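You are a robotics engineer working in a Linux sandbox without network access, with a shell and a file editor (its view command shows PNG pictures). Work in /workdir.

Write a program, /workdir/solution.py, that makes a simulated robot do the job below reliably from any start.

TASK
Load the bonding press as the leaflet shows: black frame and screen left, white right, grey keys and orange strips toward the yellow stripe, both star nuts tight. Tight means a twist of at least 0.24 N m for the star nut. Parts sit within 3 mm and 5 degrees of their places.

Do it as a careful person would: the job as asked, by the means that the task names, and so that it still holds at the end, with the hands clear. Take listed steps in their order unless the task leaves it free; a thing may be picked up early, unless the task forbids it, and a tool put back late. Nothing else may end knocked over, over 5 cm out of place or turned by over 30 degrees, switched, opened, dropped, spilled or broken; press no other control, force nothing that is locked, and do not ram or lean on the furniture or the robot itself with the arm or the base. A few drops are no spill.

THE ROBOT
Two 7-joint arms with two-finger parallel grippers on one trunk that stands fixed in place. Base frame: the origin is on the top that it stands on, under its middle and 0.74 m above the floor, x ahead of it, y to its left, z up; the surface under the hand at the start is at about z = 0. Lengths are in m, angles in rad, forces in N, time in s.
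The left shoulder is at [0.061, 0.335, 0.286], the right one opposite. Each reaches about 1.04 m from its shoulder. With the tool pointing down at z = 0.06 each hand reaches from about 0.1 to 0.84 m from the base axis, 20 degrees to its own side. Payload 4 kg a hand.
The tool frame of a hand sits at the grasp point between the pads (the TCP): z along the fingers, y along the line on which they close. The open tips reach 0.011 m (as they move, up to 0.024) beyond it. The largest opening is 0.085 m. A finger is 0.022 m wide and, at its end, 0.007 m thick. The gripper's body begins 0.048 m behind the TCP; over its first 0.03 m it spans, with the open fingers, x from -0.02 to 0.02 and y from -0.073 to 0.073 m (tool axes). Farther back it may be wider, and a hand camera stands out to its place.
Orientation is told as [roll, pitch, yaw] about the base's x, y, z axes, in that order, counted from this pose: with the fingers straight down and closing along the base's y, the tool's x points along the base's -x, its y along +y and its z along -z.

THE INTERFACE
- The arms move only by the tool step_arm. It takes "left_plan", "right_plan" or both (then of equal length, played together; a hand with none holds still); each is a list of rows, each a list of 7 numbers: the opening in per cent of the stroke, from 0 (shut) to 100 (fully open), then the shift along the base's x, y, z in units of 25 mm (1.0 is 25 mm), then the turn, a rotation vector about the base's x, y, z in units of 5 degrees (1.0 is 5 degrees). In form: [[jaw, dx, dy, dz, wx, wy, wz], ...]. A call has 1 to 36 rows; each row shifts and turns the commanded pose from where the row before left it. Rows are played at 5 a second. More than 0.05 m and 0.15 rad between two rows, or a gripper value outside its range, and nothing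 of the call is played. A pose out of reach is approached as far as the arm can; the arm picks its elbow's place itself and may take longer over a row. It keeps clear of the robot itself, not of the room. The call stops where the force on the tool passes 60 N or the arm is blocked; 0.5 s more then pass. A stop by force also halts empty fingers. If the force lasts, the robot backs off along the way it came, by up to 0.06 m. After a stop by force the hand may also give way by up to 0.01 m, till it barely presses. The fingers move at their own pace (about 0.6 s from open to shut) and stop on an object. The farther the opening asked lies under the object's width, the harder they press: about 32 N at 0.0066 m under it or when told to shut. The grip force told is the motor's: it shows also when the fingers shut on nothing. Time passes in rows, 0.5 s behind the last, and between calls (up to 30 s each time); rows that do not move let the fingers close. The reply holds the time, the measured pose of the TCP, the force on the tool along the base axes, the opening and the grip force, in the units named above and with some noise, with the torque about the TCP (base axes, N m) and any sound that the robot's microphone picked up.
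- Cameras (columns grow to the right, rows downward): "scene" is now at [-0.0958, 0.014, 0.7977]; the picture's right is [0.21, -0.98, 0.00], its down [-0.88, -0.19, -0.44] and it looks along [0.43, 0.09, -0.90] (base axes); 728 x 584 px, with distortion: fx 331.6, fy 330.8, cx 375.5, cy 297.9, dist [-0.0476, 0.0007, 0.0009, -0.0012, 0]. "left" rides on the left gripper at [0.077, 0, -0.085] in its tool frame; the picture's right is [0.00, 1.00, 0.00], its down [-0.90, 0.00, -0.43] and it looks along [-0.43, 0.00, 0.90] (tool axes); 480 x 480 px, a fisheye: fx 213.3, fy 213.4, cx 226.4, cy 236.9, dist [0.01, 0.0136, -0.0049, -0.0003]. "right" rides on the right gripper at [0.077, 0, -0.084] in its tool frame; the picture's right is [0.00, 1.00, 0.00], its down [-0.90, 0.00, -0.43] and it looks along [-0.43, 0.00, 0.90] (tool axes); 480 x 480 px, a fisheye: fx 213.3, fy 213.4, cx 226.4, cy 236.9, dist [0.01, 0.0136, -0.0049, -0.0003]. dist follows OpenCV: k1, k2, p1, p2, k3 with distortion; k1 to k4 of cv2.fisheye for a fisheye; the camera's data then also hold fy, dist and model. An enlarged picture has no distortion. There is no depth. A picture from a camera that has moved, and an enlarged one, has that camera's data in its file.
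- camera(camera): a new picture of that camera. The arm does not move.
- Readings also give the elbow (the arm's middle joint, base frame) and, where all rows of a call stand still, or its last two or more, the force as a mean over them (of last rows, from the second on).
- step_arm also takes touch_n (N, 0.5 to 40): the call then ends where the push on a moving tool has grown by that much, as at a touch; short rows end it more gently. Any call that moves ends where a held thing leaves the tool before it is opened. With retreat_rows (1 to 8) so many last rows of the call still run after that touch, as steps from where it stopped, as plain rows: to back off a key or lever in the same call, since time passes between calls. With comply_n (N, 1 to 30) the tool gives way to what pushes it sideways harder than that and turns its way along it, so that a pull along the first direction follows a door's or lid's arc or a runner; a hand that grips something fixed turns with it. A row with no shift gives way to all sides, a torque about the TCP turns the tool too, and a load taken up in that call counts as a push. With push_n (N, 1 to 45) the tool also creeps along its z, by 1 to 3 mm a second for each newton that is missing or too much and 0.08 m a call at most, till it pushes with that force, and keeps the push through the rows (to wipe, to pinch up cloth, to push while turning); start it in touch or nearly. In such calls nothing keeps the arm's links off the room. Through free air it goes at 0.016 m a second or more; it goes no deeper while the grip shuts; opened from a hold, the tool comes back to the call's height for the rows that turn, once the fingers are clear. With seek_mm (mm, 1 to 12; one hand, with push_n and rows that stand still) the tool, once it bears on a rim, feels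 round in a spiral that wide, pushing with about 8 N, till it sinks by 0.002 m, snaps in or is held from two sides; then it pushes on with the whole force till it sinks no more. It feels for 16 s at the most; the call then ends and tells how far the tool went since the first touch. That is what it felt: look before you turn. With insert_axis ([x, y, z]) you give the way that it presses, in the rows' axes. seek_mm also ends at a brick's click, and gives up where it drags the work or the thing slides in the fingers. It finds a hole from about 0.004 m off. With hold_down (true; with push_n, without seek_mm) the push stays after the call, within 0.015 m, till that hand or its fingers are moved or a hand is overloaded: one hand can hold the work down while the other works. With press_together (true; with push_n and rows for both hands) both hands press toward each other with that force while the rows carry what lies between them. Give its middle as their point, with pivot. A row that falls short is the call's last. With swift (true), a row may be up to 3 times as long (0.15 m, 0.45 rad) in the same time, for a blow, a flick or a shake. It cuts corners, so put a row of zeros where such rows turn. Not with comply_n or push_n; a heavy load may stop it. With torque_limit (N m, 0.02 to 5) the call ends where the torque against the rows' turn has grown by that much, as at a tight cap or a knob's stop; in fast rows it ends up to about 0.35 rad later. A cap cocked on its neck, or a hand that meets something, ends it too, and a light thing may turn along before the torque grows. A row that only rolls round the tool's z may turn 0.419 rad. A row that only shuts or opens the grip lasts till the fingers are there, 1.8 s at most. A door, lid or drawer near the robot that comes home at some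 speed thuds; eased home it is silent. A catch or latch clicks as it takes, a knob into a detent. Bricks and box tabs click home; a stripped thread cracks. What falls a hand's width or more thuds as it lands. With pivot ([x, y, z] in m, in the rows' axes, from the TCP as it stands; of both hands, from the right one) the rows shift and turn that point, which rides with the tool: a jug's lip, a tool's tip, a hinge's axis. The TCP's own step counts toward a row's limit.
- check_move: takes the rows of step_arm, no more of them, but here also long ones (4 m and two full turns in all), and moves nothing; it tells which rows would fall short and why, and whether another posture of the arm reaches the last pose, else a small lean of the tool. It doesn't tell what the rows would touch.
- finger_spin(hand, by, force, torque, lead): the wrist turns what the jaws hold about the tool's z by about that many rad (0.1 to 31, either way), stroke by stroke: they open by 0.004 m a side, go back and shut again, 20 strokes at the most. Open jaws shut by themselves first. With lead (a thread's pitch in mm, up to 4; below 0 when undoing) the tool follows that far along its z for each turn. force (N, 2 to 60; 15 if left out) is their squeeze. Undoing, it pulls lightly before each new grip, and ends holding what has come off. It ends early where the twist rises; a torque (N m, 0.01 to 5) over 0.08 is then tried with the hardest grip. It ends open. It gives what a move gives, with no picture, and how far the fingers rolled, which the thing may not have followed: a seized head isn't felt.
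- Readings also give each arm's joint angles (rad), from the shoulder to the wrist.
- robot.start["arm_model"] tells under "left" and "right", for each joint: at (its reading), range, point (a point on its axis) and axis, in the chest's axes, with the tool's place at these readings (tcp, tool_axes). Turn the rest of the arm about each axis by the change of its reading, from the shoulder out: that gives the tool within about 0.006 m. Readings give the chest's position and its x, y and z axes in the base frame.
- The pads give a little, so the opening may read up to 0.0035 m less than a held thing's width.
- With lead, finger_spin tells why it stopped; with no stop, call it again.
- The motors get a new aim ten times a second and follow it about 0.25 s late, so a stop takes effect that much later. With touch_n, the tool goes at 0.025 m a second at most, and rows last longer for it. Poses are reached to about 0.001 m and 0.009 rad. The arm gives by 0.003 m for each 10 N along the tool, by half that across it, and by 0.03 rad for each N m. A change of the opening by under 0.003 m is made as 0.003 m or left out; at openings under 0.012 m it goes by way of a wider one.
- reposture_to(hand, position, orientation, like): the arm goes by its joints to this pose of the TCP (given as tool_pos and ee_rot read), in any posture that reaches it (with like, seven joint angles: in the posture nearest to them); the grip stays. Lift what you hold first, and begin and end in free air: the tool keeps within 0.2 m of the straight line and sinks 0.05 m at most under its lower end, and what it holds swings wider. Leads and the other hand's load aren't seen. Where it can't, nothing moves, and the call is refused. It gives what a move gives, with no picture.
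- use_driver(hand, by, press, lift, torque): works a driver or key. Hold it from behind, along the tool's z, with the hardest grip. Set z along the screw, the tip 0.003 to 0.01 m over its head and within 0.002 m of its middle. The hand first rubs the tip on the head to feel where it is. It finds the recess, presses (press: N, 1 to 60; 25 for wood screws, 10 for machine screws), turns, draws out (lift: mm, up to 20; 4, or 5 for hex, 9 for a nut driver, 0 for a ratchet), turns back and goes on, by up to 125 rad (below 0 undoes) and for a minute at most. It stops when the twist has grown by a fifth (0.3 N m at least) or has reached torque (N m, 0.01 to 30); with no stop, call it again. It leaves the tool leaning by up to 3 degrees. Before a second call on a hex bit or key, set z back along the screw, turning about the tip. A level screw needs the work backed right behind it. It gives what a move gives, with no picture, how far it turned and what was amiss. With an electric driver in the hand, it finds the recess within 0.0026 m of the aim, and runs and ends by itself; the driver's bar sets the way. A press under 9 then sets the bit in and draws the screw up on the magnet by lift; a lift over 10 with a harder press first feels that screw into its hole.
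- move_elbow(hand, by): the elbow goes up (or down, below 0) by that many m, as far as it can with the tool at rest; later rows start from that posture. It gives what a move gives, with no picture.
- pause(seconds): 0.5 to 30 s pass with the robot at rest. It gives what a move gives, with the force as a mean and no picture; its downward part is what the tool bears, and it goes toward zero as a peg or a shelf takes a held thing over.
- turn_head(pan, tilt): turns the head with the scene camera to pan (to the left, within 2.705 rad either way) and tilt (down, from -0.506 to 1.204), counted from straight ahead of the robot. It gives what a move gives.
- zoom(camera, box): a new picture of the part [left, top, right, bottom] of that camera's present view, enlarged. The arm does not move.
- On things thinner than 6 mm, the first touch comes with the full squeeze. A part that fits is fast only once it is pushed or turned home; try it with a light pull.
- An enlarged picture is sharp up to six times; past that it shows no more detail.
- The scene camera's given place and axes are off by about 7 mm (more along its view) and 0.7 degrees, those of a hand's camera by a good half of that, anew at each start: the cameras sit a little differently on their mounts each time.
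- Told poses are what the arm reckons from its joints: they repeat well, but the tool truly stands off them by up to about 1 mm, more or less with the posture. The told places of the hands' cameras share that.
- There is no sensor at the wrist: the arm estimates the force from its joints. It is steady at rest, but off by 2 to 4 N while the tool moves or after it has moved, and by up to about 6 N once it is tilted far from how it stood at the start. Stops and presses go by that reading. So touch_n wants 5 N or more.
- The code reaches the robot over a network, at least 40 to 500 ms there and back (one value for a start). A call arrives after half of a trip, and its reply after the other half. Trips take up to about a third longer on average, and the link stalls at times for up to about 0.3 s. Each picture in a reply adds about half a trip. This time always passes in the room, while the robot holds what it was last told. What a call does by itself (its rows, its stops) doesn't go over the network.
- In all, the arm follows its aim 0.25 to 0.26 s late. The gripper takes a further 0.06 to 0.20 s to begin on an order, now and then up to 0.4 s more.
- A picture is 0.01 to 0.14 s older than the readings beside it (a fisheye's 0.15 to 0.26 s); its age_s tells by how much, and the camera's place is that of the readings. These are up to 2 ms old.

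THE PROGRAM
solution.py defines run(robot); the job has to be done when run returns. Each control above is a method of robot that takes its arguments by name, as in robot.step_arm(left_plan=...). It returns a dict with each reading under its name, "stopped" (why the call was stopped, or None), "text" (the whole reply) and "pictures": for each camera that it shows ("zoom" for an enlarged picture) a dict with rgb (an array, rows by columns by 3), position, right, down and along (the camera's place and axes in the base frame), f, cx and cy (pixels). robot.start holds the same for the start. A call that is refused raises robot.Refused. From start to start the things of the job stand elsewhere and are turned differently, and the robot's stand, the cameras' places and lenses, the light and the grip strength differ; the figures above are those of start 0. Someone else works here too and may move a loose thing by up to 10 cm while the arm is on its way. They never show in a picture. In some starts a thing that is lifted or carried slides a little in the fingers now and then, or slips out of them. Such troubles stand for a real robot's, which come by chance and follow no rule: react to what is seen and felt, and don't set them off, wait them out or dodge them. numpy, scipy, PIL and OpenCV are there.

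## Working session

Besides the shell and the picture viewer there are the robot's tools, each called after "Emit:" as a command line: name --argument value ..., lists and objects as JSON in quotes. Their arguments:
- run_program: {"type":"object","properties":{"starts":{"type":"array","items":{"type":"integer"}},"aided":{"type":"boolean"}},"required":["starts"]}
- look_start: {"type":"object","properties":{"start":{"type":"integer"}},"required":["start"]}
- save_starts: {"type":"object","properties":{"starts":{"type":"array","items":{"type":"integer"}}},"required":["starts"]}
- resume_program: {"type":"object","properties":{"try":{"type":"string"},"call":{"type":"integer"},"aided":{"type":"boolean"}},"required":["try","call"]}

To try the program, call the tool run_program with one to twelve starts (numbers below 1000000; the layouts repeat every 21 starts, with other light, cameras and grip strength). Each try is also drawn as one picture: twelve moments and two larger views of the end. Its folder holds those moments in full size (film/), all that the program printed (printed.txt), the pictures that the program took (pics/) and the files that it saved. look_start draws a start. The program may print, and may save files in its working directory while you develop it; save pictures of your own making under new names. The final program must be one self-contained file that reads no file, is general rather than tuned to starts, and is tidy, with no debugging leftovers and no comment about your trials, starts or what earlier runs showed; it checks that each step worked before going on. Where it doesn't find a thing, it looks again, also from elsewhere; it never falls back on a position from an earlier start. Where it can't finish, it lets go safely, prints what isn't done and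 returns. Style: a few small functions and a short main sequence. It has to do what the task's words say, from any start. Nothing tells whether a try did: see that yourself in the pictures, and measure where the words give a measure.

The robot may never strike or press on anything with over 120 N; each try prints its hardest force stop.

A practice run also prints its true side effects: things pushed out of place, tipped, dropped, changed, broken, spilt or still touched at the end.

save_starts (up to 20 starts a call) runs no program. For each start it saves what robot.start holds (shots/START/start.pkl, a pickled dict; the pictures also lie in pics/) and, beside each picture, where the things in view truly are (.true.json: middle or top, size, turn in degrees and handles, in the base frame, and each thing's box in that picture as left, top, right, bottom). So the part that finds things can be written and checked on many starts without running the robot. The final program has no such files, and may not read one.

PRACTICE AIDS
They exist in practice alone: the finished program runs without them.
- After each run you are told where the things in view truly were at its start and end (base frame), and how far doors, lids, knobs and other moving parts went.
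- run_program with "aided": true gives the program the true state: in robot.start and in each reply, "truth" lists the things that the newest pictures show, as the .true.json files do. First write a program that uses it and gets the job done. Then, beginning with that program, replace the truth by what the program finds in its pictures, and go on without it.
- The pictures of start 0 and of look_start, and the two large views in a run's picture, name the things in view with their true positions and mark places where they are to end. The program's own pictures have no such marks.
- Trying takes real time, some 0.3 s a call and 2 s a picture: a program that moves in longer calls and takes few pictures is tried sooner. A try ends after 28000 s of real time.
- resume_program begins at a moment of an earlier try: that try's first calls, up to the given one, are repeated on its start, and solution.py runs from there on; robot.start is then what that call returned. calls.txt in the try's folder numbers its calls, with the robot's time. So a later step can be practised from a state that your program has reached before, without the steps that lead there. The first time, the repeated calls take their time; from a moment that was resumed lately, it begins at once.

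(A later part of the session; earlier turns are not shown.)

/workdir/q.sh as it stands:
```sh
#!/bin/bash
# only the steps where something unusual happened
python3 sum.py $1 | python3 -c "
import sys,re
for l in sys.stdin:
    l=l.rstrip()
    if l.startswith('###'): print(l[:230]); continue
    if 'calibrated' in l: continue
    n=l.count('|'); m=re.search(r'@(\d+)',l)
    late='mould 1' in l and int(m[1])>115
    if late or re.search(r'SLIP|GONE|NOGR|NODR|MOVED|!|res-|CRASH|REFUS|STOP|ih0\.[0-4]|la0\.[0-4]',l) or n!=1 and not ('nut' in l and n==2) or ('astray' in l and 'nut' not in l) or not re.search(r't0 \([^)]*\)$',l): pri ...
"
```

Emit:
run_program --starts '[11,14,6,8,2,13]' --aided true

```text
start 11: the program ran to its end; ended at 1374 s after 651 calls; force stops 0; side effects: none; picture: runs/021_start11/film.png
truly, at the start (base frame, m): alignment mould middle [0.257, 0.474, 0.014], turned -113.0 degrees; black phone frame middle [0.229, 0.152, 0.017], turned -91.0 degrees; black front screen middle [0.377, 0.242, 0.016], turned 89.0 degrees; silicone pad middle [0.233, -0.278, 0.017], turned -92.0 degrees; pressure block middle [0.388, -0.263, 0.01], turned -90.0 degrees; alignment mould middle [0.147, -0.538, 0.014], turned 152.0 degrees; white phone frame middle [0.231, 0.246, 0.017], turned 89.0 degrees; white front screen middle [0.375, 0.148, 0.016], turned -91.0 degrees; silicone pad middle [0.229, -0.372, 0.017], turned -92.0 degrees; pressure block middle [0.387, -0.424, 0.01], turned 165.0 degrees; bridge bar middle [0.405, -0.075, 0.006], turned -93.0 degrees; star nut middle [0.191, 0.352, 0.01], turned 15.0 degrees; star nut middle [0.482, -0.484, 0.01], turned 41.0 degrees; sealed cragfil carton middle [0.621, -0.355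, 0.052], turned -89.0 degrees; sealed cragfil carton middle [0.617, -0.485, 0.052], turned -92.0 degrees; press leaflet middle [0.592, -0.056, 0.133], turned -88.0 degrees
truly, at the end (base frame, m): alignment mould middle [0.258, 0.002, 0.03], turned -90.0 degrees; black phone frame middle [0.258, 0.002, 0.027], turned -90.0 degrees; black front screen middle [0.258, 0.003, 0.031], turned -90.0 degrees; silicone pad middle [0.258, 0.002, 0.035], turned -90.0 degrees; pressure block middle [0.259, 0.002, 0.048], turned -90.0 degrees; alignment mould middle [0.258, -0.102, 0.03], turned -90.0 degrees; white phone frame middle [0.259, -0.102, 0.027], turned -90.0 degrees; white front screen middle [0.259, -0.102, 0.031], turned -90.0 degrees; silicone pad middle [0.259, -0.101, 0.035], turned -90.0 degrees; pressure block middle [0.259, -0.102, 0.048], turned -90.0 degrees; bridge bar middle [0.258, -0.049, 0.064], turned -90.0 degrees; star nut middle [0.258, 0.072, 0.08], turned -177.0 degrees; star nut middle [0.258, -0.172, 0.08], turned 61.0 degrees; ribbed mat rest middle [0.231, -0.325, 0.007], turned -92.0 degrees; ribbed screen rest middle [0.3, 0.197, 0.007], turned -91.0 degrees; sealed cragfil carton middle [0.617, -0.485, 0.052], turned -92.0 degrees
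1, 0.1044] [1.672, 1.025, 1.836, 2.443, -1.035, 1.318, -3.067] [-0.02, 0.07, -0.2] None
   SPIN [1341.8, 633] 9.425 6 [0.258, -0.172, 0.1041] [1.546, 0.408, 1.147, 2.44, -0.679, 0.627, -0.674] [0.13, 0.0, -0.1] the twist at the wrist rose to the torque asked for
      jaws 0: width 34.1 squeeze 24.7 z 104.2 F [0.5, 1.3, 3.4] tq before -0.12
      jaws 48: width 48.4 squeeze 0.1 z 104.6 F [1.7, 0.4, 0.4] tq before -0.1
 [641] resists -> True q=0.78/10 #166 truth [ 258 -172   80] 61.0 t0 [31.8, 31.8, 31.8, 31.8, 31.8, 31.1, 31.1]
      jaws 42: width 42.4 squeeze 0.0 z 104.7 F [1.6, 0.4, 0.5] tq before -0.22
 [646] look_at <nut [ 258.07 -171.83   70.63  151.08    0.01    0.01]> -> view q=0.71/54 #167 truth [ 258 -172   80] 61.0 t0
 [648] sight -> [258.07 -49.62   0.43   0.01   0.01  -0.01] q=0.85/1 #167
 [648] inspect -> seated truth [ 258 -172   80] 61.0 t0 lies [ -0.03   0.18   0.18 -28.93  -0.02   0.  ]
The press is loaded and both nuts are tight.
END [1373.9, 651] real 682 s cpu 56

start 14: the program ran to its end; ended at 333 s after 188 calls; force stops 0; side effects: none; picture: runs/021_start14/film.png
truly, at the start (base frame, m): alignment mould middle [0.301, 0.563, 0.014], turned 120.0 degrees; black phone frame middle [0.217, 0.265, 0.017], turned -95.0 degrees; black front screen middle [0.37, 0.348, 0.016], turned 85.0 degrees; silicone pad middle [0.243, -0.15, 0.017], turned -100.0 degrees; pressure block middle [0.388, -0.163, 0.01], turned -90.0 degrees; alignment mould middle [0.277, -0.411, 0.014], turned 145.0 degrees; white phone frame middle [0.224, 0.359, 0.017], turned 85.0 degrees; white front screen middle [0.362, 0.254, 0.016], turned -95.0 degrees; silicone pad middle [0.227, -0.243, 0.017], turned -100.0 degrees; pressure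 block middle [0.448, -0.266, 0.01], turned -87.0 degrees; bridge bar middle [0.417, 0.049, 0.006], turned -86.0 degrees; star nut middle [0.462, 0.448, 0.01], turned -114.0 degrees; star nut middle [0.414, -0.397, 0.01], turned 8.0 degrees; press leaflet middle [0.574, 0.043, 0.133], turned -92.0 degrees; sealed cragfil carton middle [0.621, -0.255, 0.052], turned -89.0 degrees; ribbed mat rest middle [0.235, -0.196, 0.007], turned -100.0 degrees
truly, at the end (base frame, m): alignment mould middle [0.346, 0.277, 0.031], turned 90.0 degrees; black phone frame middle [0.219, 0.265, 0.022], turned -95.0 degrees; black front screen middle [0.37, 0.348, 0.016], turned 85.0 degrees; silicone pad middle [0.243, -0.15, 0.017], turned -100.0 degrees; pressure block middle [0.388, -0.163, 0.01], turned -90.0 degrees; alignment mould middle [0.277, -0.411, 0.014], turned 145.0 degrees; white phone frame middle [0.224, 0.359, 0.017], turned 85.0 degrees; white front screen middle [0.362, 0.254, 0.016], turned -95.0 degrees; silicone pad middle [0.227, -0.243, 0.017], turned -100.0 degrees; pressure block middle [0.448, -0.266, 0.01], turned -87.0 degrees; bridge bar middle [0.417, 0.049, 0.006], turned -86.0 degrees; star nut middle [0.462, 0.448, 0.01], turned -114.0 degrees; star nut middle [0.414, -0.397, 0.01], turned 8.0 degrees; ribbed screen rest middle [0.29, 0.307, 0.007], turned -95.0 degrees; ribbed mat rest middle [0.235, -0.196, 0.007], turned -100.0 degrees; sealed cragfil carton middle [0.617, -0.385, 0.052], turned -93.0 degrees
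.84 564.17   0.38  30.31  -0.02  -0.06]> -> <left cost 1 grip [  0.     0.    20.85 180.    -0.     0.  ] to [ 0. 52. 16. -0.]>
 [82] look_at <mould [301.11 562.21   0.91  30.11  -0.04  -0.01]> -> view q=0.83/2 #29 truth [301 563  14] 120.0 t0
 [85] look_at <mould [301.05 561.97   1.21  30.14  -0.03   0.02]> -> view q=0.85/2 #30 truth [301 563  14] 120.0 t0
 [85] approach -> there
      jaws 48: width 56.0 squeeze 23.8 z 22.0 F [0.1, -1.8, 1.8] tq before 0.01
 [89] grasp -> True
   STOP [162.6, 91] step_arm stopped in row 12 (left hand): the held thing left the tool; the commanded pose is now the measured one
 [91] set_in -> False
      jaws 64: width 63.7 squeeze 0.1 z 60.4 F [0.0, 0.3, 0.7] tq before 0.0
Stopped: the mould wasn't found. Not done: mould (left), mould (right), black frame (left), white frame (right), black screen (left), white screen (right), pad (left), pad (right), block (left), block (right), bar (across), nut (left), nut (right)
END [333.1, 188] real 194 s cpu 56

start 6: the program ran to its end; ended at 1383 s after 661 calls; force stops 0; side effects: none; picture: runs/021_start6/film.png
truly, at the start (base frame, m): alignment mould middle [0.176, 0.649, 0.014], turned 106.0 degrees; black phone frame middle [0.213, 0.385, 0.017], turned -88.0 degrees; black front screen middle [0.356, 0.484, 0.016], turned 92.0 degrees; silicone pad middle [0.197, -0.099, 0.017], turned -103.0 degrees; pressure block middle [0.347, -0.082, 0.01], turned -92.0 degrees; alignment mould middle [0.249, -0.365, 0.014], turned -161.0 degrees; white phone frame middle [0.21, 0.479, 0.017], turned 92.0 degrees; white front screen middle [0.359, 0.39, 0.016], turned -88.0 degrees; silicone pad middle [0.177, -0.19, 0.017], turned -103.0 degrees; pressure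 block middle [0.368, -0.217, 0.01], turned -89.0 degrees; bridge bar middle [0.37, 0.145, 0.006], turned -92.0 degrees; star nut middle [0.398, 0.641, 0.01], turned -101.0 degrees; star nut middle [0.436, -0.309, 0.01], turned -4.0 degrees; ribbed screen rest middle [0.282, 0.434, 0.007], turned -88.0 degrees; sealed ampelvo carton middle [0.611, 0.46, 0.051], turned -92.0 degrees; press leaflet middle [0.61, 0.17, 0.133], turned -93.0 degrees
truly, at the end (base frame, m): alignment mould middle [0.258, 0.202, 0.03], turned 90.0 degrees; black phone frame middle [0.258, 0.202, 0.027], turned -90.0 degrees; black front screen middle [0.258, 0.202, 0.031], turned -90.0 degrees; silicone pad middle [0.258, 0.202, 0.035], turned -90.0 degrees; pressure block middle [0.258, 0.202, 0.048], turned -90.0 degrees; alignment mould middle [0.258, 0.098, 0.03], turned -90.0 degrees; white phone frame middle [0.258, 0.098, 0.027], turned -90.0 degrees; white front screen middle [0.258, 0.098, 0.031], turned -90.0 degrees; silicone pad middle [0.259, 0.099, 0.035], turned -90.0 degrees; pressure block middle [0.259, 0.099, 0.048], turned -90.0 degrees; bridge bar middle [0.258, 0.151, 0.064], turned -90.0 degrees; star nut middle [0.258, 0.272, 0.08], turned 178.0 degrees; star nut middle [0.258, 0.028, 0.08], turned -4.0 degrees; ribbed screen rest middle [0.282, 0.434, 0.007], turned -88.0 degrees; ribbed mat rest middle [0.187, -0.145, 0.007], turned -103.0 degrees; sealed cragfil carton middle [0.617, -0.285, 0.052], turned -93.0 degrees
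.2587, 0.0272, 0.102] [1.611, 0.616, 0.813, 1.96, -0.625, 0.827, -3.054] [-0.09, -0.06, 0.1] None
   SPIN [1359.2, 644] 10.542 6 [0.2582, 0.027, 0.1009] [1.059, 0.51, 0.012, 1.941, -0.031, 0.681, -0.848] [0.1, -0.18, -0.1] the twist at the wrist rose to the torque asked for
      jaws 0: width 35.2 squeeze 32.6 z 101.3 F [-0.5, 1.2, 0.0] tq before -0.06
      jaws 48: width 48.0 squeeze 0.0 z 101.0 F [-0.5, 0.6, -1.2] tq before 0.29
 [652] resists -> True q=0.84/10 #159 truth [258  28  80] -4.0 t0 [27.0, 27.0, 27.0, 27.0, 26.2, 26.2, 26.2, 26.1]
      jaws 42: width 41.9 squeeze 0.0 z 101.0 F [-0.4, 0.6, -1.4] tq before 0.05
 [657] look_at <nut [258.1   26.82  70.12  86.16  -0.    -0.02]> -> view q=0.91/1 #160 truth [258  28  80] -4.0 t0
 [659] sight -> [258.03 149.81   0.29   0.41  -0.     0.  ] q=0.82/1 #160
 [659] inspect -> seated truth [258  28  80] -4.0 t0 lies [-0.8  -0.58 -0.15 25.75 -0.01 -0.01]
The press is loaded and both nuts are tight.
END [1383.1, 661] real 661 s cpu 48

start 8: the program ran to its end; ended at 1249 s after 626 calls; force stops 0; side effects: none; picture: runs/021_start8/film.png
truly, at the start (base frame, m): alignment mould middle [0.292, 0.336, 0.014], turned -157.0 degrees; black phone frame middle [0.139, 0.058, 0.017], turned -91.0 degrees; black front screen middle [0.286, 0.15, 0.016], turned 89.0 degrees; silicone pad middle [0.201, -0.385, 0.017], turned -93.0 degrees; pressure block middle [0.38, -0.674, 0.01], turned 116.0 degrees; alignment mould middle [0.079, -0.65, 0.014], turned 50.0 degrees; white phone frame middle [0.141, 0.152, 0.017], turned 89.0 degrees; white front screen middle [0.285, 0.056, 0.016], turned -91.0 degrees; silicone pad middle [0.196, -0.479, 0.017], turned -93.0 degrees; pressure block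 middle [0.358, -0.447, 0.01], turned -77.0 degrees; bridge bar middle [0.398, -0.106, 0.006], turned -90.0 degrees; star nut middle [0.404, 0.279, 0.01], turned -30.0 degrees; star nut middle [0.314, -0.569, 0.01], turned -168.0 degrees; press leaflet middle [0.552, -0.156, 0.133], turned -85.0 degrees; sealed ampelvo carton middle [0.611, 0.16, 0.051], turned -91.0 degrees; sealed cragfil carton middle [0.621, -0.455, 0.052], turned -89.0 degrees
truly, at the end (base frame, m): alignment mould middle [0.258, -0.098, 0.03], turned -90.0 degrees; black phone frame middle [0.258, -0.098, 0.027], turned -90.0 degrees; black front screen middle [0.258, -0.099, 0.031], turned -90.0 degrees; silicone pad middle [0.259, -0.099, 0.035], turned -90.0 degrees; pressure block middle [0.258, -0.202, 0.048], turned -90.0 degrees; alignment mould middle [0.258, -0.202, 0.03], turned 90.0 degrees; white phone frame middle [0.259, -0.202, 0.027], turned -90.0 degrees; white front screen middle [0.258, -0.202, 0.031], turned -90.0 degrees; silicone pad middle [0.258, -0.201, 0.035], turned -90.0 degrees; pressure block middle [0.258, -0.099, 0.048], turned -90.0 degrees; bridge bar middle [0.259, -0.151, 0.064], turned -90.0 degrees; star nut middle [0.258, -0.028, 0.08], turned -131.0 degrees; star nut middle [0.258, -0.272, 0.08], turned 168.0 degrees; ribbed mat rest middle [0.198, -0.432, 0.007], turned -93.0 degrees; ribbed screen rest middle [0.21, 0.104, 0.007], turned -91.0 degrees; sealed cragfil carton middle [0.617, -0.585, 0.052], turned -92.0 degrees
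.04, -0.04, -0.14] the twist at the wrist rose to the torque asked for
      jaws 0: width 34.6 squeeze 42.6 z 101.7 F [-0.7, 1.6, -1.3] tq before -0.06
      jaws 48: width 48.3 squeeze 0.1 z 101.6 F [-0.6, 1.0, -1.4] tq before 0.06
      jaws 0: width 34.6 squeeze 42.8 z 101.7 F [0.0, 1.3, -1.1] tq before -0.12
      jaws 48: width 48.3 squeeze 0.1 z 101.6 F [0.7, 0.6, -1.5] tq before 0.16
 [617] resists -> True q=0.76/15 #154 truth [ 258 -272   80] 168.0 t0 [26.6, 26.7, 26.7, 26.7, 18.6, 18.6, 18.6, 18.6, 18.0, 18.0, 18.0]
      jaws 42: width 41.6 squeeze 0.0 z 101.5 F [0.6, 0.6, -1.6] tq before -0.02
 [622] look_at <nut [ 258.57 -271.79   70.02 -162.01   -0.      0.  ]> -> view q=0.81/2 #155 truth [ 258 -272   80] 168.0 t0
 [624] sight -> [ 258.24 -149.88    0.55   -0.07    0.01    0.01] q=0.81/1 #155
 [624] inspect -> seated truth [ 258 -272   80] 168.0 t0 lies [ 0.46  0.49 -0.51 18.05  0.   -0.01]
The press is loaded and both nuts are tight.
END [1249.3, 626] real 636 s cpu 50

start 2: the program ran to its end; ended at 1429 s after 691 calls; force stops 0; side effects: none; picture: runs/021_start2/film.png
truly, at the start (base frame, m): alignment mould middle [0.229, 0.351, 0.014], turned -108.0 degrees; black phone frame middle [0.197, 0.068, 0.017], turned -78.0 degrees; black front screen middle [0.321, 0.19, 0.016], turned 102.0 degrees; silicone pad middle [0.192, -0.35, 0.017], turned -81.0 degrees; pressure block middle [0.392, -0.355, 0.01], turned -92.0 degrees; alignment mould middle [0.105, -0.602, 0.014], turned -124.0 degrees; white phone frame middle [0.178, 0.16, 0.017], turned 102.0 degrees; white front screen middle [0.34, 0.098, 0.016], turned -78.0 degrees; silicone pad middle [0.207, -0.443, 0.017], turned -81.0 degrees; pressure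 block middle [0.372, -0.69, 0.01], turned -8.0 degrees; bridge bar middle [0.414, -0.15, 0.006], turned -84.0 degrees; star nut middle [0.448, 0.264, 0.01], turned 83.0 degrees; star nut middle [0.259, -0.557, 0.01], turned 41.0 degrees; press leaflet middle [0.589, -0.156, 0.133], turned -87.0 degrees; sealed cragfil carton middle [0.621, -0.455, 0.052], turned -89.0 degrees; sealed cragfil carton middle [0.617, -0.585, 0.052], turned -93.0 degrees
truly, at the end (base frame, m): alignment mould middle [0.258, -0.098, 0.03], turned -90.0 degrees; black phone frame middle [0.259, -0.098, 0.027], turned -90.0 degrees; black front screen middle [0.259, -0.098, 0.031], turned -90.0 degrees; silicone pad middle [0.258, -0.098, 0.035], turned -90.0 degrees; pressure block middle [0.259, -0.098, 0.048], turned -90.0 degrees; alignment mould middle [0.258, -0.202, 0.03], turned -90.0 degrees; white phone frame middle [0.258, -0.202, 0.027], turned -90.0 degrees; white front screen middle [0.258, -0.202, 0.031], turned -90.0 degrees; silicone pad middle [0.259, -0.201, 0.035], turned -90.0 degrees; pressure block middle [0.259, -0.201, 0.048], turned 90.0 degrees; bridge bar middle [0.258, -0.151, 0.064], turned -90.0 degrees; star nut middle [0.258, -0.028, 0.08], turned -7.0 degrees; star nut middle [0.258, -0.272, 0.08], turned 51.0 degrees; ribbed screen rest middle [0.256, 0.129, 0.007], turned -78.0 degrees; sealed cragfil carton middle [0.617, -0.585, 0.052], turned -93.0 degrees; sealed ampelvo carton middle [0.619, 0.29, 0.051], turned -88.0 degrees
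] [0.45, -0.26, 0.05] the twist at the wrist rose to the torque asked for
      jaws 0: width 35.2 squeeze 40.8 z 101.9 F [-2.5, -1.3, 1.2] tq before 0.04
      jaws 48: width 48.1 squeeze 0.1 z 101.8 F [-0.4, -1.0, 0.3] tq before 0.65
      jaws 0: width 35.2 squeeze 40.8 z 101.9 F [-0.4, -1.3, 1.0] tq before 0.05
      jaws 48: width 47.7 squeeze 0.1 z 101.6 F [-0.5, -1.3, 0.2] tq before 0.67
 [682] resists -> True q=0.73/15 #169 truth [ 258 -272   80] 51.0 t0 [28.0, 28.0, 28.0, 28.0, 21.9, 21.9, 22.0, 21.2, 21.2, 21.2, 21.2]
      jaws 42: width 41.6 squeeze 0.0 z 101.8 F [-0.6, -1.3, 0.3] tq before 0.16
 [687] look_at <nut [ 258.31 -271.56   69.89  141.14   -0.01    0.  ]> -> view q=0.81/2 #170 truth [ 258 -272   80] 51.0 t0
 [689] sight -> [ 257.89 -149.31    0.69   -0.15    0.01    0.  ] q=0.75/1 #170
 [689] inspect -> seated truth [ 258 -272   80] 51.0 t0 lies [ 0.73  0.15 -0.8  21.29 -0.   -0.  ]
The press is loaded and both nuts are tight.
END [1429.3, 691] real 714 s cpu 61

start 13: the program ran to its end; ended at 1335 s after 640 calls; force stops 0; side effects: none; picture: runs/021_start13/film.png
truly, at the start (base frame, m): alignment mould middle [0.202, 0.555, 0.014], turned 23.0 degrees; black phone frame middle [0.206, 0.3, 0.017], turned -93.0 degrees; black front screen middle [0.357, 0.386, 0.016], turned 87.0 degrees; silicone pad middle [0.12, -0.098, 0.017], turned -75.0 degrees; pressure block middle [0.372, -0.113, 0.01], turned -96.0 degrees; alignment mould middle [0.27, -0.375, 0.014], turned -111.0 degrees; white phone frame middle [0.211, 0.393, 0.017], turned 87.0 degrees; white front screen middle [0.352, 0.292, 0.016], turned -93.0 degrees; silicone pad middle [0.145, -0.189, 0.017], turned -75.0 degrees; pressure block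 middle [0.337, -0.194, 0.01], turned -89.0 degrees; bridge bar middle [0.338, 0.077, 0.006], turned -90.0 degrees; star nut middle [0.386, 0.491, 0.01], turned -11.0 degrees; star nut middle [0.386, -0.271, 0.01], turned 167.0 degrees; sealed ampelvo carton middle [0.561, 0.41, 0.051], turned -91.0 degrees; sealed ampelvo carton middle [0.569, 0.54, 0.051], turned -88.0 degrees; press leaflet middle [0.558, 0.114, 0.133], turned -88.0 degrees
truly, at the end (base frame, m): alignment mould middle [0.208, 0.152, 0.03], turned -90.0 degrees; black phone frame middle [0.208, 0.152, 0.027], turned -90.0 degrees; black front screen middle [0.208, 0.152, 0.031], turned -90.0 degrees; silicone pad middle [0.208, 0.153, 0.035], turned -90.0 degrees; pressure block middle [0.207, 0.152, 0.048], turned -90.0 degrees; alignment mould middle [0.208, 0.048, 0.03], turned -90.0 degrees; white phone frame middle [0.208, 0.048, 0.027], turned -90.0 degrees; white front screen middle [0.209, 0.049, 0.031], turned -90.0 degrees; silicone pad middle [0.209, 0.049, 0.035], turned -90.0 degrees; pressure block middle [0.209, 0.049, 0.048], turned -90.0 degrees; bridge bar middle [0.208, 0.1, 0.064], turned -90.0 degrees; star nut middle [0.208, 0.222, 0.08], turned -60.0 degrees; star nut middle [0.208, -0.022, 0.08], turned 180.0 degrees; sealed ampelvo carton middle [0.569, 0.54, 0.051], turned -88.0 degrees; sealed cragfil carton middle [0.567, -0.335, 0.052], turned -92.0 degrees; sealed ampelvo carton middle [0.565, 0.665, 0.051], turned -90.0 degrees
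.2076, -0.0222, 0.1033] [1.676, 0.468, 0.75, 2.175, -0.534, 0.672, -3.054] [0.13, 0.14, -0.14] None
   SPIN [1305.4, 622] 8.744 5 [0.2078, -0.0215, 0.1017] [1.459, 0.419, 0.449, 2.168, -0.326, 0.606, -2.115] [0.02, 0.3, -0.08] the twist at the wrist rose to the torque asked for
      jaws 0: width 35.3 squeeze 22.2 z 101.9 F [2.3, -3.0, 2.2] tq before -0.11
      jaws 48: width 48.3 squeeze 0.1 z 101.5 F [0.7, -0.7, 0.0] tq before 0.22
 [630] resists -> True q=0.88/10 #157 truth [208 -22  80] 180.0 t0 [30.1, 30.2, 30.2, 30.2, 29.4, 29.4, 29.4]
      jaws 42: width 42.0 squeeze 0.0 z 101.5 F [0.7, -0.7, 0.0] tq before -0.06
 [635] look_at <nut [208.05 -22.37  70.17  89.42  -0.01  -0.  ]> -> view q=0.92/1 #158 truth [208 -22  80] 180.0 t0
 [637] sight -> [208.01 100.84   0.28   0.13   0.     0.01] q=0.75/1 #158
 [637] inspect -> seated truth [208 -22  80] 180.0 t0 lies [-0.24 -0.8  -0.09 29.29 -0.   -0.  ]
The press is loaded and both nuts are tight.
END [1334.4, 640] real 680 s cpu 49
```

```bash
cd /workdir && ./q.sh 021; cat runs/021_start14/printed.txt | head -60 | cut -c1-250; ls runs/021_start14 runs/021_start14/film
```

```text
### runs/021_start11 ['The press is loaded and both nuts are tight.', 'END [1373.9, 651] real 682 s cpu 56']
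 block 1 @384 |R2/t-0 GONE found@398 |R2/t-0 s-0.0 OK [259 2 48] -90.0 t0 (0.1 0.1 -0.1)
### runs/021_start13 ['The press is loaded and both nuts are tight.', 'END [1334.4, 640] real 680 s cpu 49']
 mould 1 @70 |L6/t-15 SLIP@85 found@93 |R3/t-0 s0.4 OK [208 152 30] -90.0 t0 (-0.1 0.3 -0.1)
 white frame -1 @189 |L22/t-25 s0.5 astray |R12/t-0 astray s0.5 OK [209 49 27] -90.0 t0 (0.1 0.3 -0.2)
### runs/021_start14 ["Stopped: the mould wasn't found. Not done: mould (left), mould (right), black frame (left), white frame (right), black screen (left), white screen (right), pad (left), pad (right), block (left), block (right
 mould 1 @77 |L1/t-0 SLIP@91
### runs/021_start2 ['The press is loaded and both nuts are tight.', 'END [1429.3, 691] real 714 s cpu 61']
 white screen -1 @259 |L3/t-0 SLIP@272 found@280 |L55/t-5 NOGRASP |R57/t-10 SLIP@308 found@317 |R53/t-10 s-1.2 OK [ 259 -203 32] -90.0 t1 (0.3 -1.3 -0.4) OK [ 258 -202 31] -90.0 t0 (0.0 -0.1 -0.1)
 block 1 @427 |R2/t-0 SLIP@439 found@447 |R2/t-0 s0.6 OK [259 -98 48] -90.0 t0 (0.3 -0.2 -0.1)
 nut -1 @591 |R0/t-0 GONE found@609 |R0/t-0 s-0.1 astray |L3/t-0 s-0.3 spin spin spin res+ OK [ 258 -272 80] 51.0 t0 (0.7 0.1 -0.8)
### runs/021_start6 ['The press is loaded and both nuts are tight.', 'END [1383.1, 661] real 661 s cpu 48']
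 black screen 1 @206 |L14/t5 SLIP@220 found@229 |R16/t5 s0.3 OK [258 202 31] -90.0 t0 (0.8 -0.2 0.3) OK [257 201 31] -90.0 t0 (0.2 -0.7 -0.0)
 block 1 @383 |R2/t-0 SLIP@397 found@405 |R3/t-0 SLIP@417 found@426 |R3/t-0 s0.4 OK [258 202 48] -90.0 t0 (0.5 0.4 -0.1)
 bar 0 @492 |R0/t-0/drag |R0/t-0 s-1.2 OK [258 151 64] -90.0 t0 (1.3 0.2 -0.3)
### runs/021_start8 ['The press is loaded and both nuts are tight.', 'END [1249.3, 626] real 636 s cpu 50']
 black screen 1 @215 |L4/t-0 SLIP@228 found@237 |L9/t-0 s-0.2 OK [258 -98 31] -90.0 t0 (0.1 0.2 0.7) OK [258 -98 31] -90.0 t0 (0.1 0.5 0.4)
 [9] detect None press -> [<press [253.96  52.55  -6.63   0.37   0.13   0.03]>] q=0.94/6 #1
calibrated [ 1.2  3.7  0.4  0.1  0.2 -0.1] [ 2.7  0.8  5.  -0.2 -0.1 -0. ] [257.63  49.29   0.04] [0.94, 0.9, 0.98, 0.91, 0.95, 0.94]
 [37] detect left mould -> [<mould [300.84 564.17   0.38  30.31  -0.02  -0.06]>] q=0.98/6 #9
 [39] detect left black frame -> [<black frame [215.62 264.99  12.08  -4.45  -0.04  -0.  ]>] q=1.00/6 #10
 [41] detect left white frame -> [<white frame [223.06 359.74  12.56 175.6    0.03  -0.02]>] q=0.99/6 #11
 [43] detect left black screen -> [<black screen [370.36 347.67  14.97 175.64   0.01  -0.01]>] q=0.92/6 #12
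 [45] detect left white screen -> [<white screen [362.95 253.79  15.12  -4.51  -0.    -0.01]>] q=1.00/6 #13
 [49] detect left pad -> [<pad [ 227.31 -250.36   12.81  169.99    0.02   -4.2 ]>, <pad [ 242.81 -155.67   13.58  170.35   -0.02   -3.96]>] q=1.00/9 #15
 [59] detect left bar -> [<bar [417.77  47.81   0.65  94.2    0.    -0.  ]>] q=0.84/7 #20
 [65] detect left nut -> [<nut [462.91 448.85   0.42  35.95  -0.    -0.  ]>] q=0.97/114 #23
 [71] detect right mould -> [<mould [ 276.19 -412.51    0.2    55.44    0.04   -0.02]>] q=0.88/6 #25
 [75] detect right block -> [<block [ 387.82 -163.63    0.54    0.11   -0.01    0.  ]>, <block [ 451.98 -270.57   -7.4     2.69   -0.      0.02]>] q=1.00/8 #27
 [77] detect right nut -> [<nut [ 414.62 -399.25   -1.12   38.2    -0.      0.01]>] q=0.94/7 #28
== mould 1 at call [134.4, 77]
 [77] route <mould [300.84 564.17   0.38  30.31  -0.02  -0.06]> -> <left cost 1 grip [  0.     0.    20.85 180.    -0.     0.  ] to [ 0. 52. 16. -0.]>
 [82] look_at <mould [301.11 562.21   0.91  30.11  -0.04  -0.01]> -> view q=0.83/2 #29 truth [301 563  14] 120.0 t0
 [85] look_at <mould [301.05 561.97   1.21  30.14  -0.03   0.02]> -> view q=0.85/2 #30 truth [301 563  14] 120.0 t0
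 [85] approach -> there
      jaws 48: width 56.0 squeeze 23.8 z 22.0 F [0.1, -1.8, 1.8] tq before 0.01
 [89] grasp -> True
   STOP [162.6, 91] step_arm stopped in row 12 (left hand): the held thing left the tool; the commanded pose is now the measured one
 [91] set_in -> False
      jaws 64: width 63.7 squeeze 0.1 z 60.4 F [0.0, 0.3, 0.7] tq before 0.0
Stopped: the mould wasn't found. Not done: mould (left), mould (right), black frame (left), white frame (right), black screen (left), white screen (right), pad (left), pad (right), block (left), block (right), bar (across), nut (left), nut (right)
END [333.1, 188] real 194 s cpu 56



































runs/021_start14:
calls.txt
film
film.png
log.pkl
pics
printed.txt
solution.py

runs/021_start14/film:
00_0s.png
01_20s.png
02_47s.png
03_66s.png
04_92s.png
05_112s.png
06_140s.png
07_166s.png
08_199s.png
09_236s.png
10_293s.png
11_333s.png
```

View /workdir/runs/021_start14/film.png

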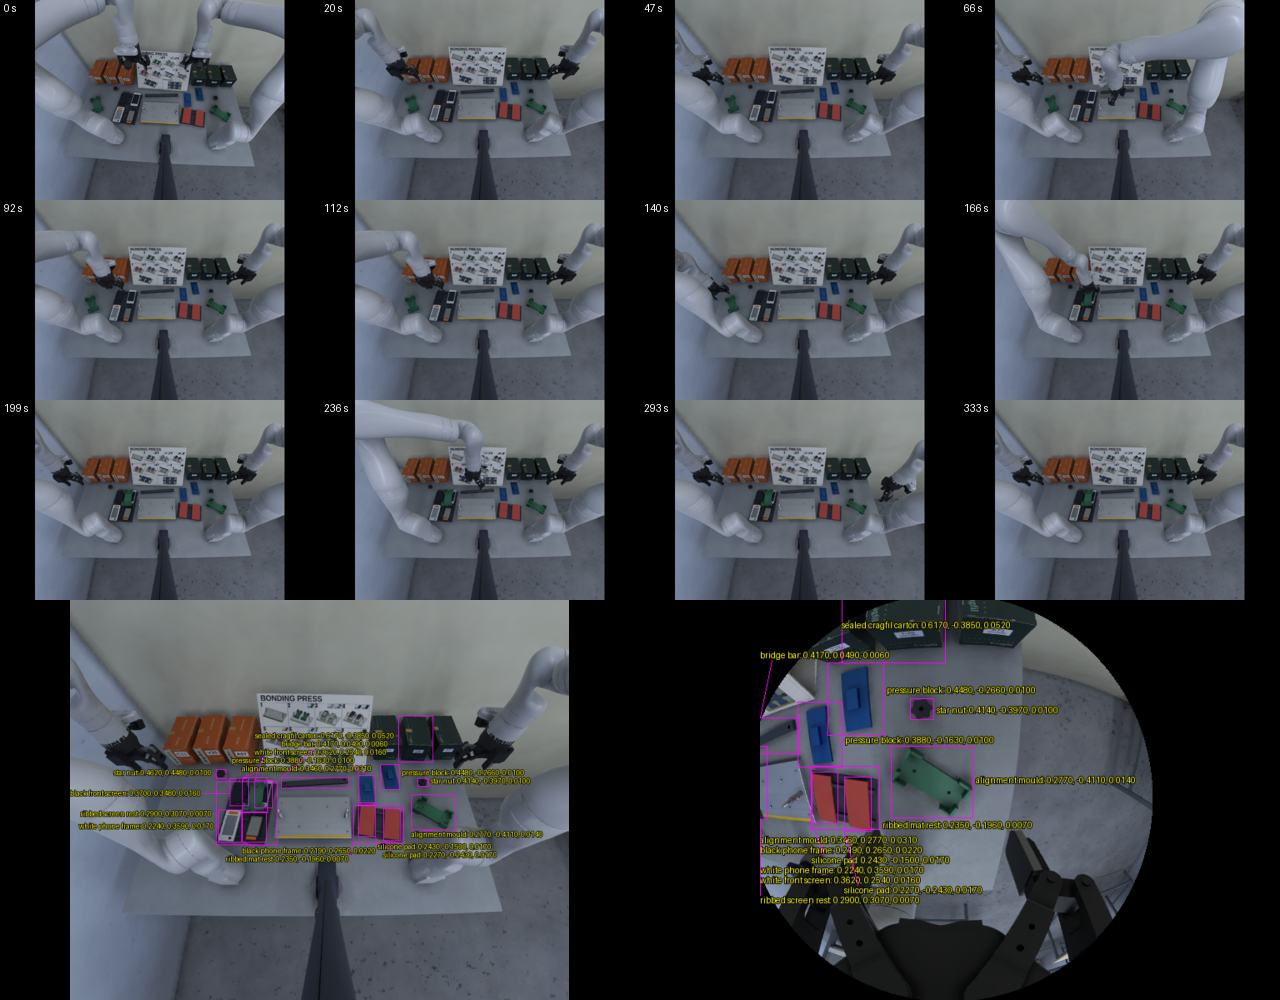

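```bash
cd /workdir && cat t13.py; python3 t13.py 021_start14 mould | cut -c1-200 | head -70
```

```text
import sys
from lg import *
run,kind=sys.argv[1:3]
L=load(run); seen={}
for f in L['fits']:
    if f['kind']==kind and 'detect' in f['who']:
        seen.setdefault((f['v'][0],'settle' in f['who']),[]).append(f)
for (i,z),fs in seen.items():
    print(i,'zoom' if z else 'wide',L['pics'][i]['lens'].get('model'),L['pics'][i]['lens']['rgb'].size,fs[0]['call'],' '.join(f"{f['q']:.2f}{np.rint(unpose(f['T'])[:4]).astype(int)}" for f in sorted(fs,key=lambda f:-f['q'])[:4]))
8 wide fisheye 99653 35 0.95[301 565  -1  30] 0.27[351 352  -2 173] 0.23[228 214  -1   1] 0.19[ 264 -143   -1   69]
9 zoom None 80136 37 0.98[301 564   0  30]
24 wide fisheye 101577 69 0.71[ 276 -413    0   55] 0.27[ 438 -267    1    2] 0.23[ 393 -163    0    0] 0.22[ 372 -163    1  178]
25 zoom None 88106 71 0.88[ 276 -413    0   55]
31 wide fisheye 102891 98 0.49[350 277  28   0] 0.42[343 281  16   0] 0.27[358 278  43   1] 0.25[228 215  -1   0]
32 zoom None 88828 100 0.60[348 276  24   0] 0.60[348 276  24   0] 0.58[349 276  24   0] 0.58[346 278  19   0]
33 zoom None 90056 102 0.59[346 278  19   1] 0.58[346 277  19   1] 0.57[346 278  19   1] 0.56[346 278  19   1]
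34 wide fisheye 97496 105 0.30[344 283  41  -1] 0.29[ 256 -164    0   67] 0.27[ 265 -140   14   68] 0.24[212 213   0   1]
35 zoom None 90077 107 0.35[343 279  41  -1] 0.32[344 278  34   2] 0.30[344 275  34   0] 0.29[344 280  34   0]
36 wide fisheye 99168 112 0.77[ 276 -413    0   55] 0.38[ 283 -398   14   54] 0.26[ 435 -267    0    2] 0.25[ 393 -164    1    0]
37 wide radial 138896 114 0.81[ 277 -414   -1   55] 0.79[ 275 -412    4   55] 0.73[ 272 -407   12   55] 0.39[ 261 -389   43   55]
38 zoom None 126466 115 0.26[ 372 -162   15   -1] 0.26[ 373 -162   14   -1] 0.26[ 372 -161   16   -1] 0.26[ 372 -162   15   -1]
39 zoom None 126510 116 0.27[ 380 -165    3   -1] 0.27[ 380 -165    2   -1] 0.27[ 393 -164    4   -1] 0.26[ 379 -165    3   -1]
40 zoom None 126067 117 0.55[341 275  25   0] 0.55[341 275  24   1] 0.54[341 275  26   0] 0.51[341 275  25   0]
41 zoom None 125878 118 0.27[ 366 -159   26   -2] 0.26[ 366 -159   26   -2] 0.26[ 366 -159   26   -1] 0.25[ 366 -159   25   -2]
42 wide fisheye 97817 121 0.49[ 465 -184   30   15] 0.42[442 -58  29  23] 0.36[346 330  14   0] 0.33[391 314  14  90]
43 zoom None 102257 123 0.39[ 463 -177   32   15] 0.38[ 464 -182   30   14] 0.36[ 467 -190   30   15] 0.33[ 467 -182   30    9]
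44 zoom None 101202 125 0.34[442 -56  30  24] 0.34[442 -53  31  24] 0.33[442 -56  29  25] 0.33[443 -55  30  24]
45 zoom None 93249 127 0.34[347 325  12   3] 0.30[347 326  12   3] 0.30[353 329  15  -4] 0.30[353 334  16  -9]
46 zoom None 92641 129 0.28[389 314  15  88] 0.24[387 313  14  86] 0.23[391 314  15  85] 0.23[386 314  15  85]
47 wide fisheye 95815 133 0.94[ 275 -411    0   55] 0.54[ 278 -414   11   55] 0.31[ 430 -266   -1    3] 0.29[ 457 -300   44    3]
48 zoom None 97638 135 0.30[ 429 -267    1    2] 0.30[ 429 -267    0    2] 0.30[ 429 -266    0    3] 0.30[ 430 -265   -2    3]
49 wide fisheye 108783 140 0.44[343 243  44   0] 0.36[301 296  30  88] 0.34[385 250  45  89] 0.32[381 313   0  90]
50 zoom None 95189 142 0.31[351 251  41  -3] 0.30[345 236  43  -6] 0.30[346 255  39   0] 0.29[349 259  35  -8]
51 zoom None 94837 144 0.27[300 296  30  88] 0.24[291 284  28  87] 0.23[292 295  30  86] 0.23[300 295  30  89]
52 zoom None 93685 146 0.38[381 244  44  82] 0.37[387 244  44  85] 0.32[388 249  45  86] 0.32[388 249  45  86]
53 zoom None 90197 148 0.37[388 300  13  83] 0.37[388 303  13  84] 0.34[388 295  13  84] 0.30[380 300  14  89]
54 wide fisheye 106332 153 0.35[346 262  28 175] 0.29[ 330 -202   65   83] 0.27[ 455 -207   45    2] 0.26[ 474 -251   14    7]
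55 zoom None 97110 155 0.57[346 270  28 179] 0.54[346 273  25 180] 0.53[346 271  26 178] 0.50[344 272  27 180]
56 wide fisheye 92864 159 0.31[342 303  30  21] 0.30[343 315  45  21] 0.24[358 329  14 180] 0.24[356 319   0   0]
57 zoom None 94772 161 0.24[343 305  30  27] 0.22[343 305  30  26] 0.22[343 304  29  26] 0.20[343 305  30  27]
58 wide fisheye 94310 165 0.94[ 276 -410    0   56] 0.67[ 275 -413    9   56] 0.40[ 397 -160   -1   -1] 0.38[ 379 -162    0    0]
59 zoom None 98294 167 0.35[ 396 -163    1    0] 0.35[ 396 -162    1    0] 0.35[ 397 -159   -2    0] 0.35[ 397 -158   -2    0]
60 zoom None 98284 169 0.39[ 373 -172    9   -4] 0.38[ 373 -172    9   -4] 0.37[ 371 -175   11   -4] 0.37[ 371 -175   11   -4]
61 wide fisheye 98850 173 0.35[390 322  29  84] 0.35[383 324  45  84] 0.32[231 206   0  12] 0.30[225 217  65  58]
62 zoom None 83095 175 0.29[386 325  37  86] 0.28[386 324  35  86] 0.24[397 323  32  86] 0.23[397 323  32  86]
63 zoom None 86259 177 0.30[383 327  50  86] 0.28[385 326  51  86] 0.28[382 325  45  86] 0.26[379 325  41  85]
64 zoom None 91093 179 0.26[224 213  65  58] 0.26[224 214  65  58] 0.26[224 212  65  58] 0.26[221 209  63  58]
65 zoom None 95541 181 0.33[343 302  61   0] 0.31[342 302  62  -1] 0.30[347 302  62  -1] 0.29[347 302  61  -1]
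66 wide fisheye 97848 185 0.69[ 276 -412   -1   55] 0.37[ 458 -265    1    3] 0.34[ 286 -393   14   54] 0.22[ 288 -385   30   51]
67 zoom None 89281 187 0.31[ 458 -265    4    3] 0.31[ 458 -265    4    2] 0.29[ 458 -265    2    3] 0.28[ 458 -265    2    3]
```

```bash
cd /workdir && python3 lg.py 021_start14 a 3 1.1 1 31 32 33 55 40 54
```

```text
(no output)
```

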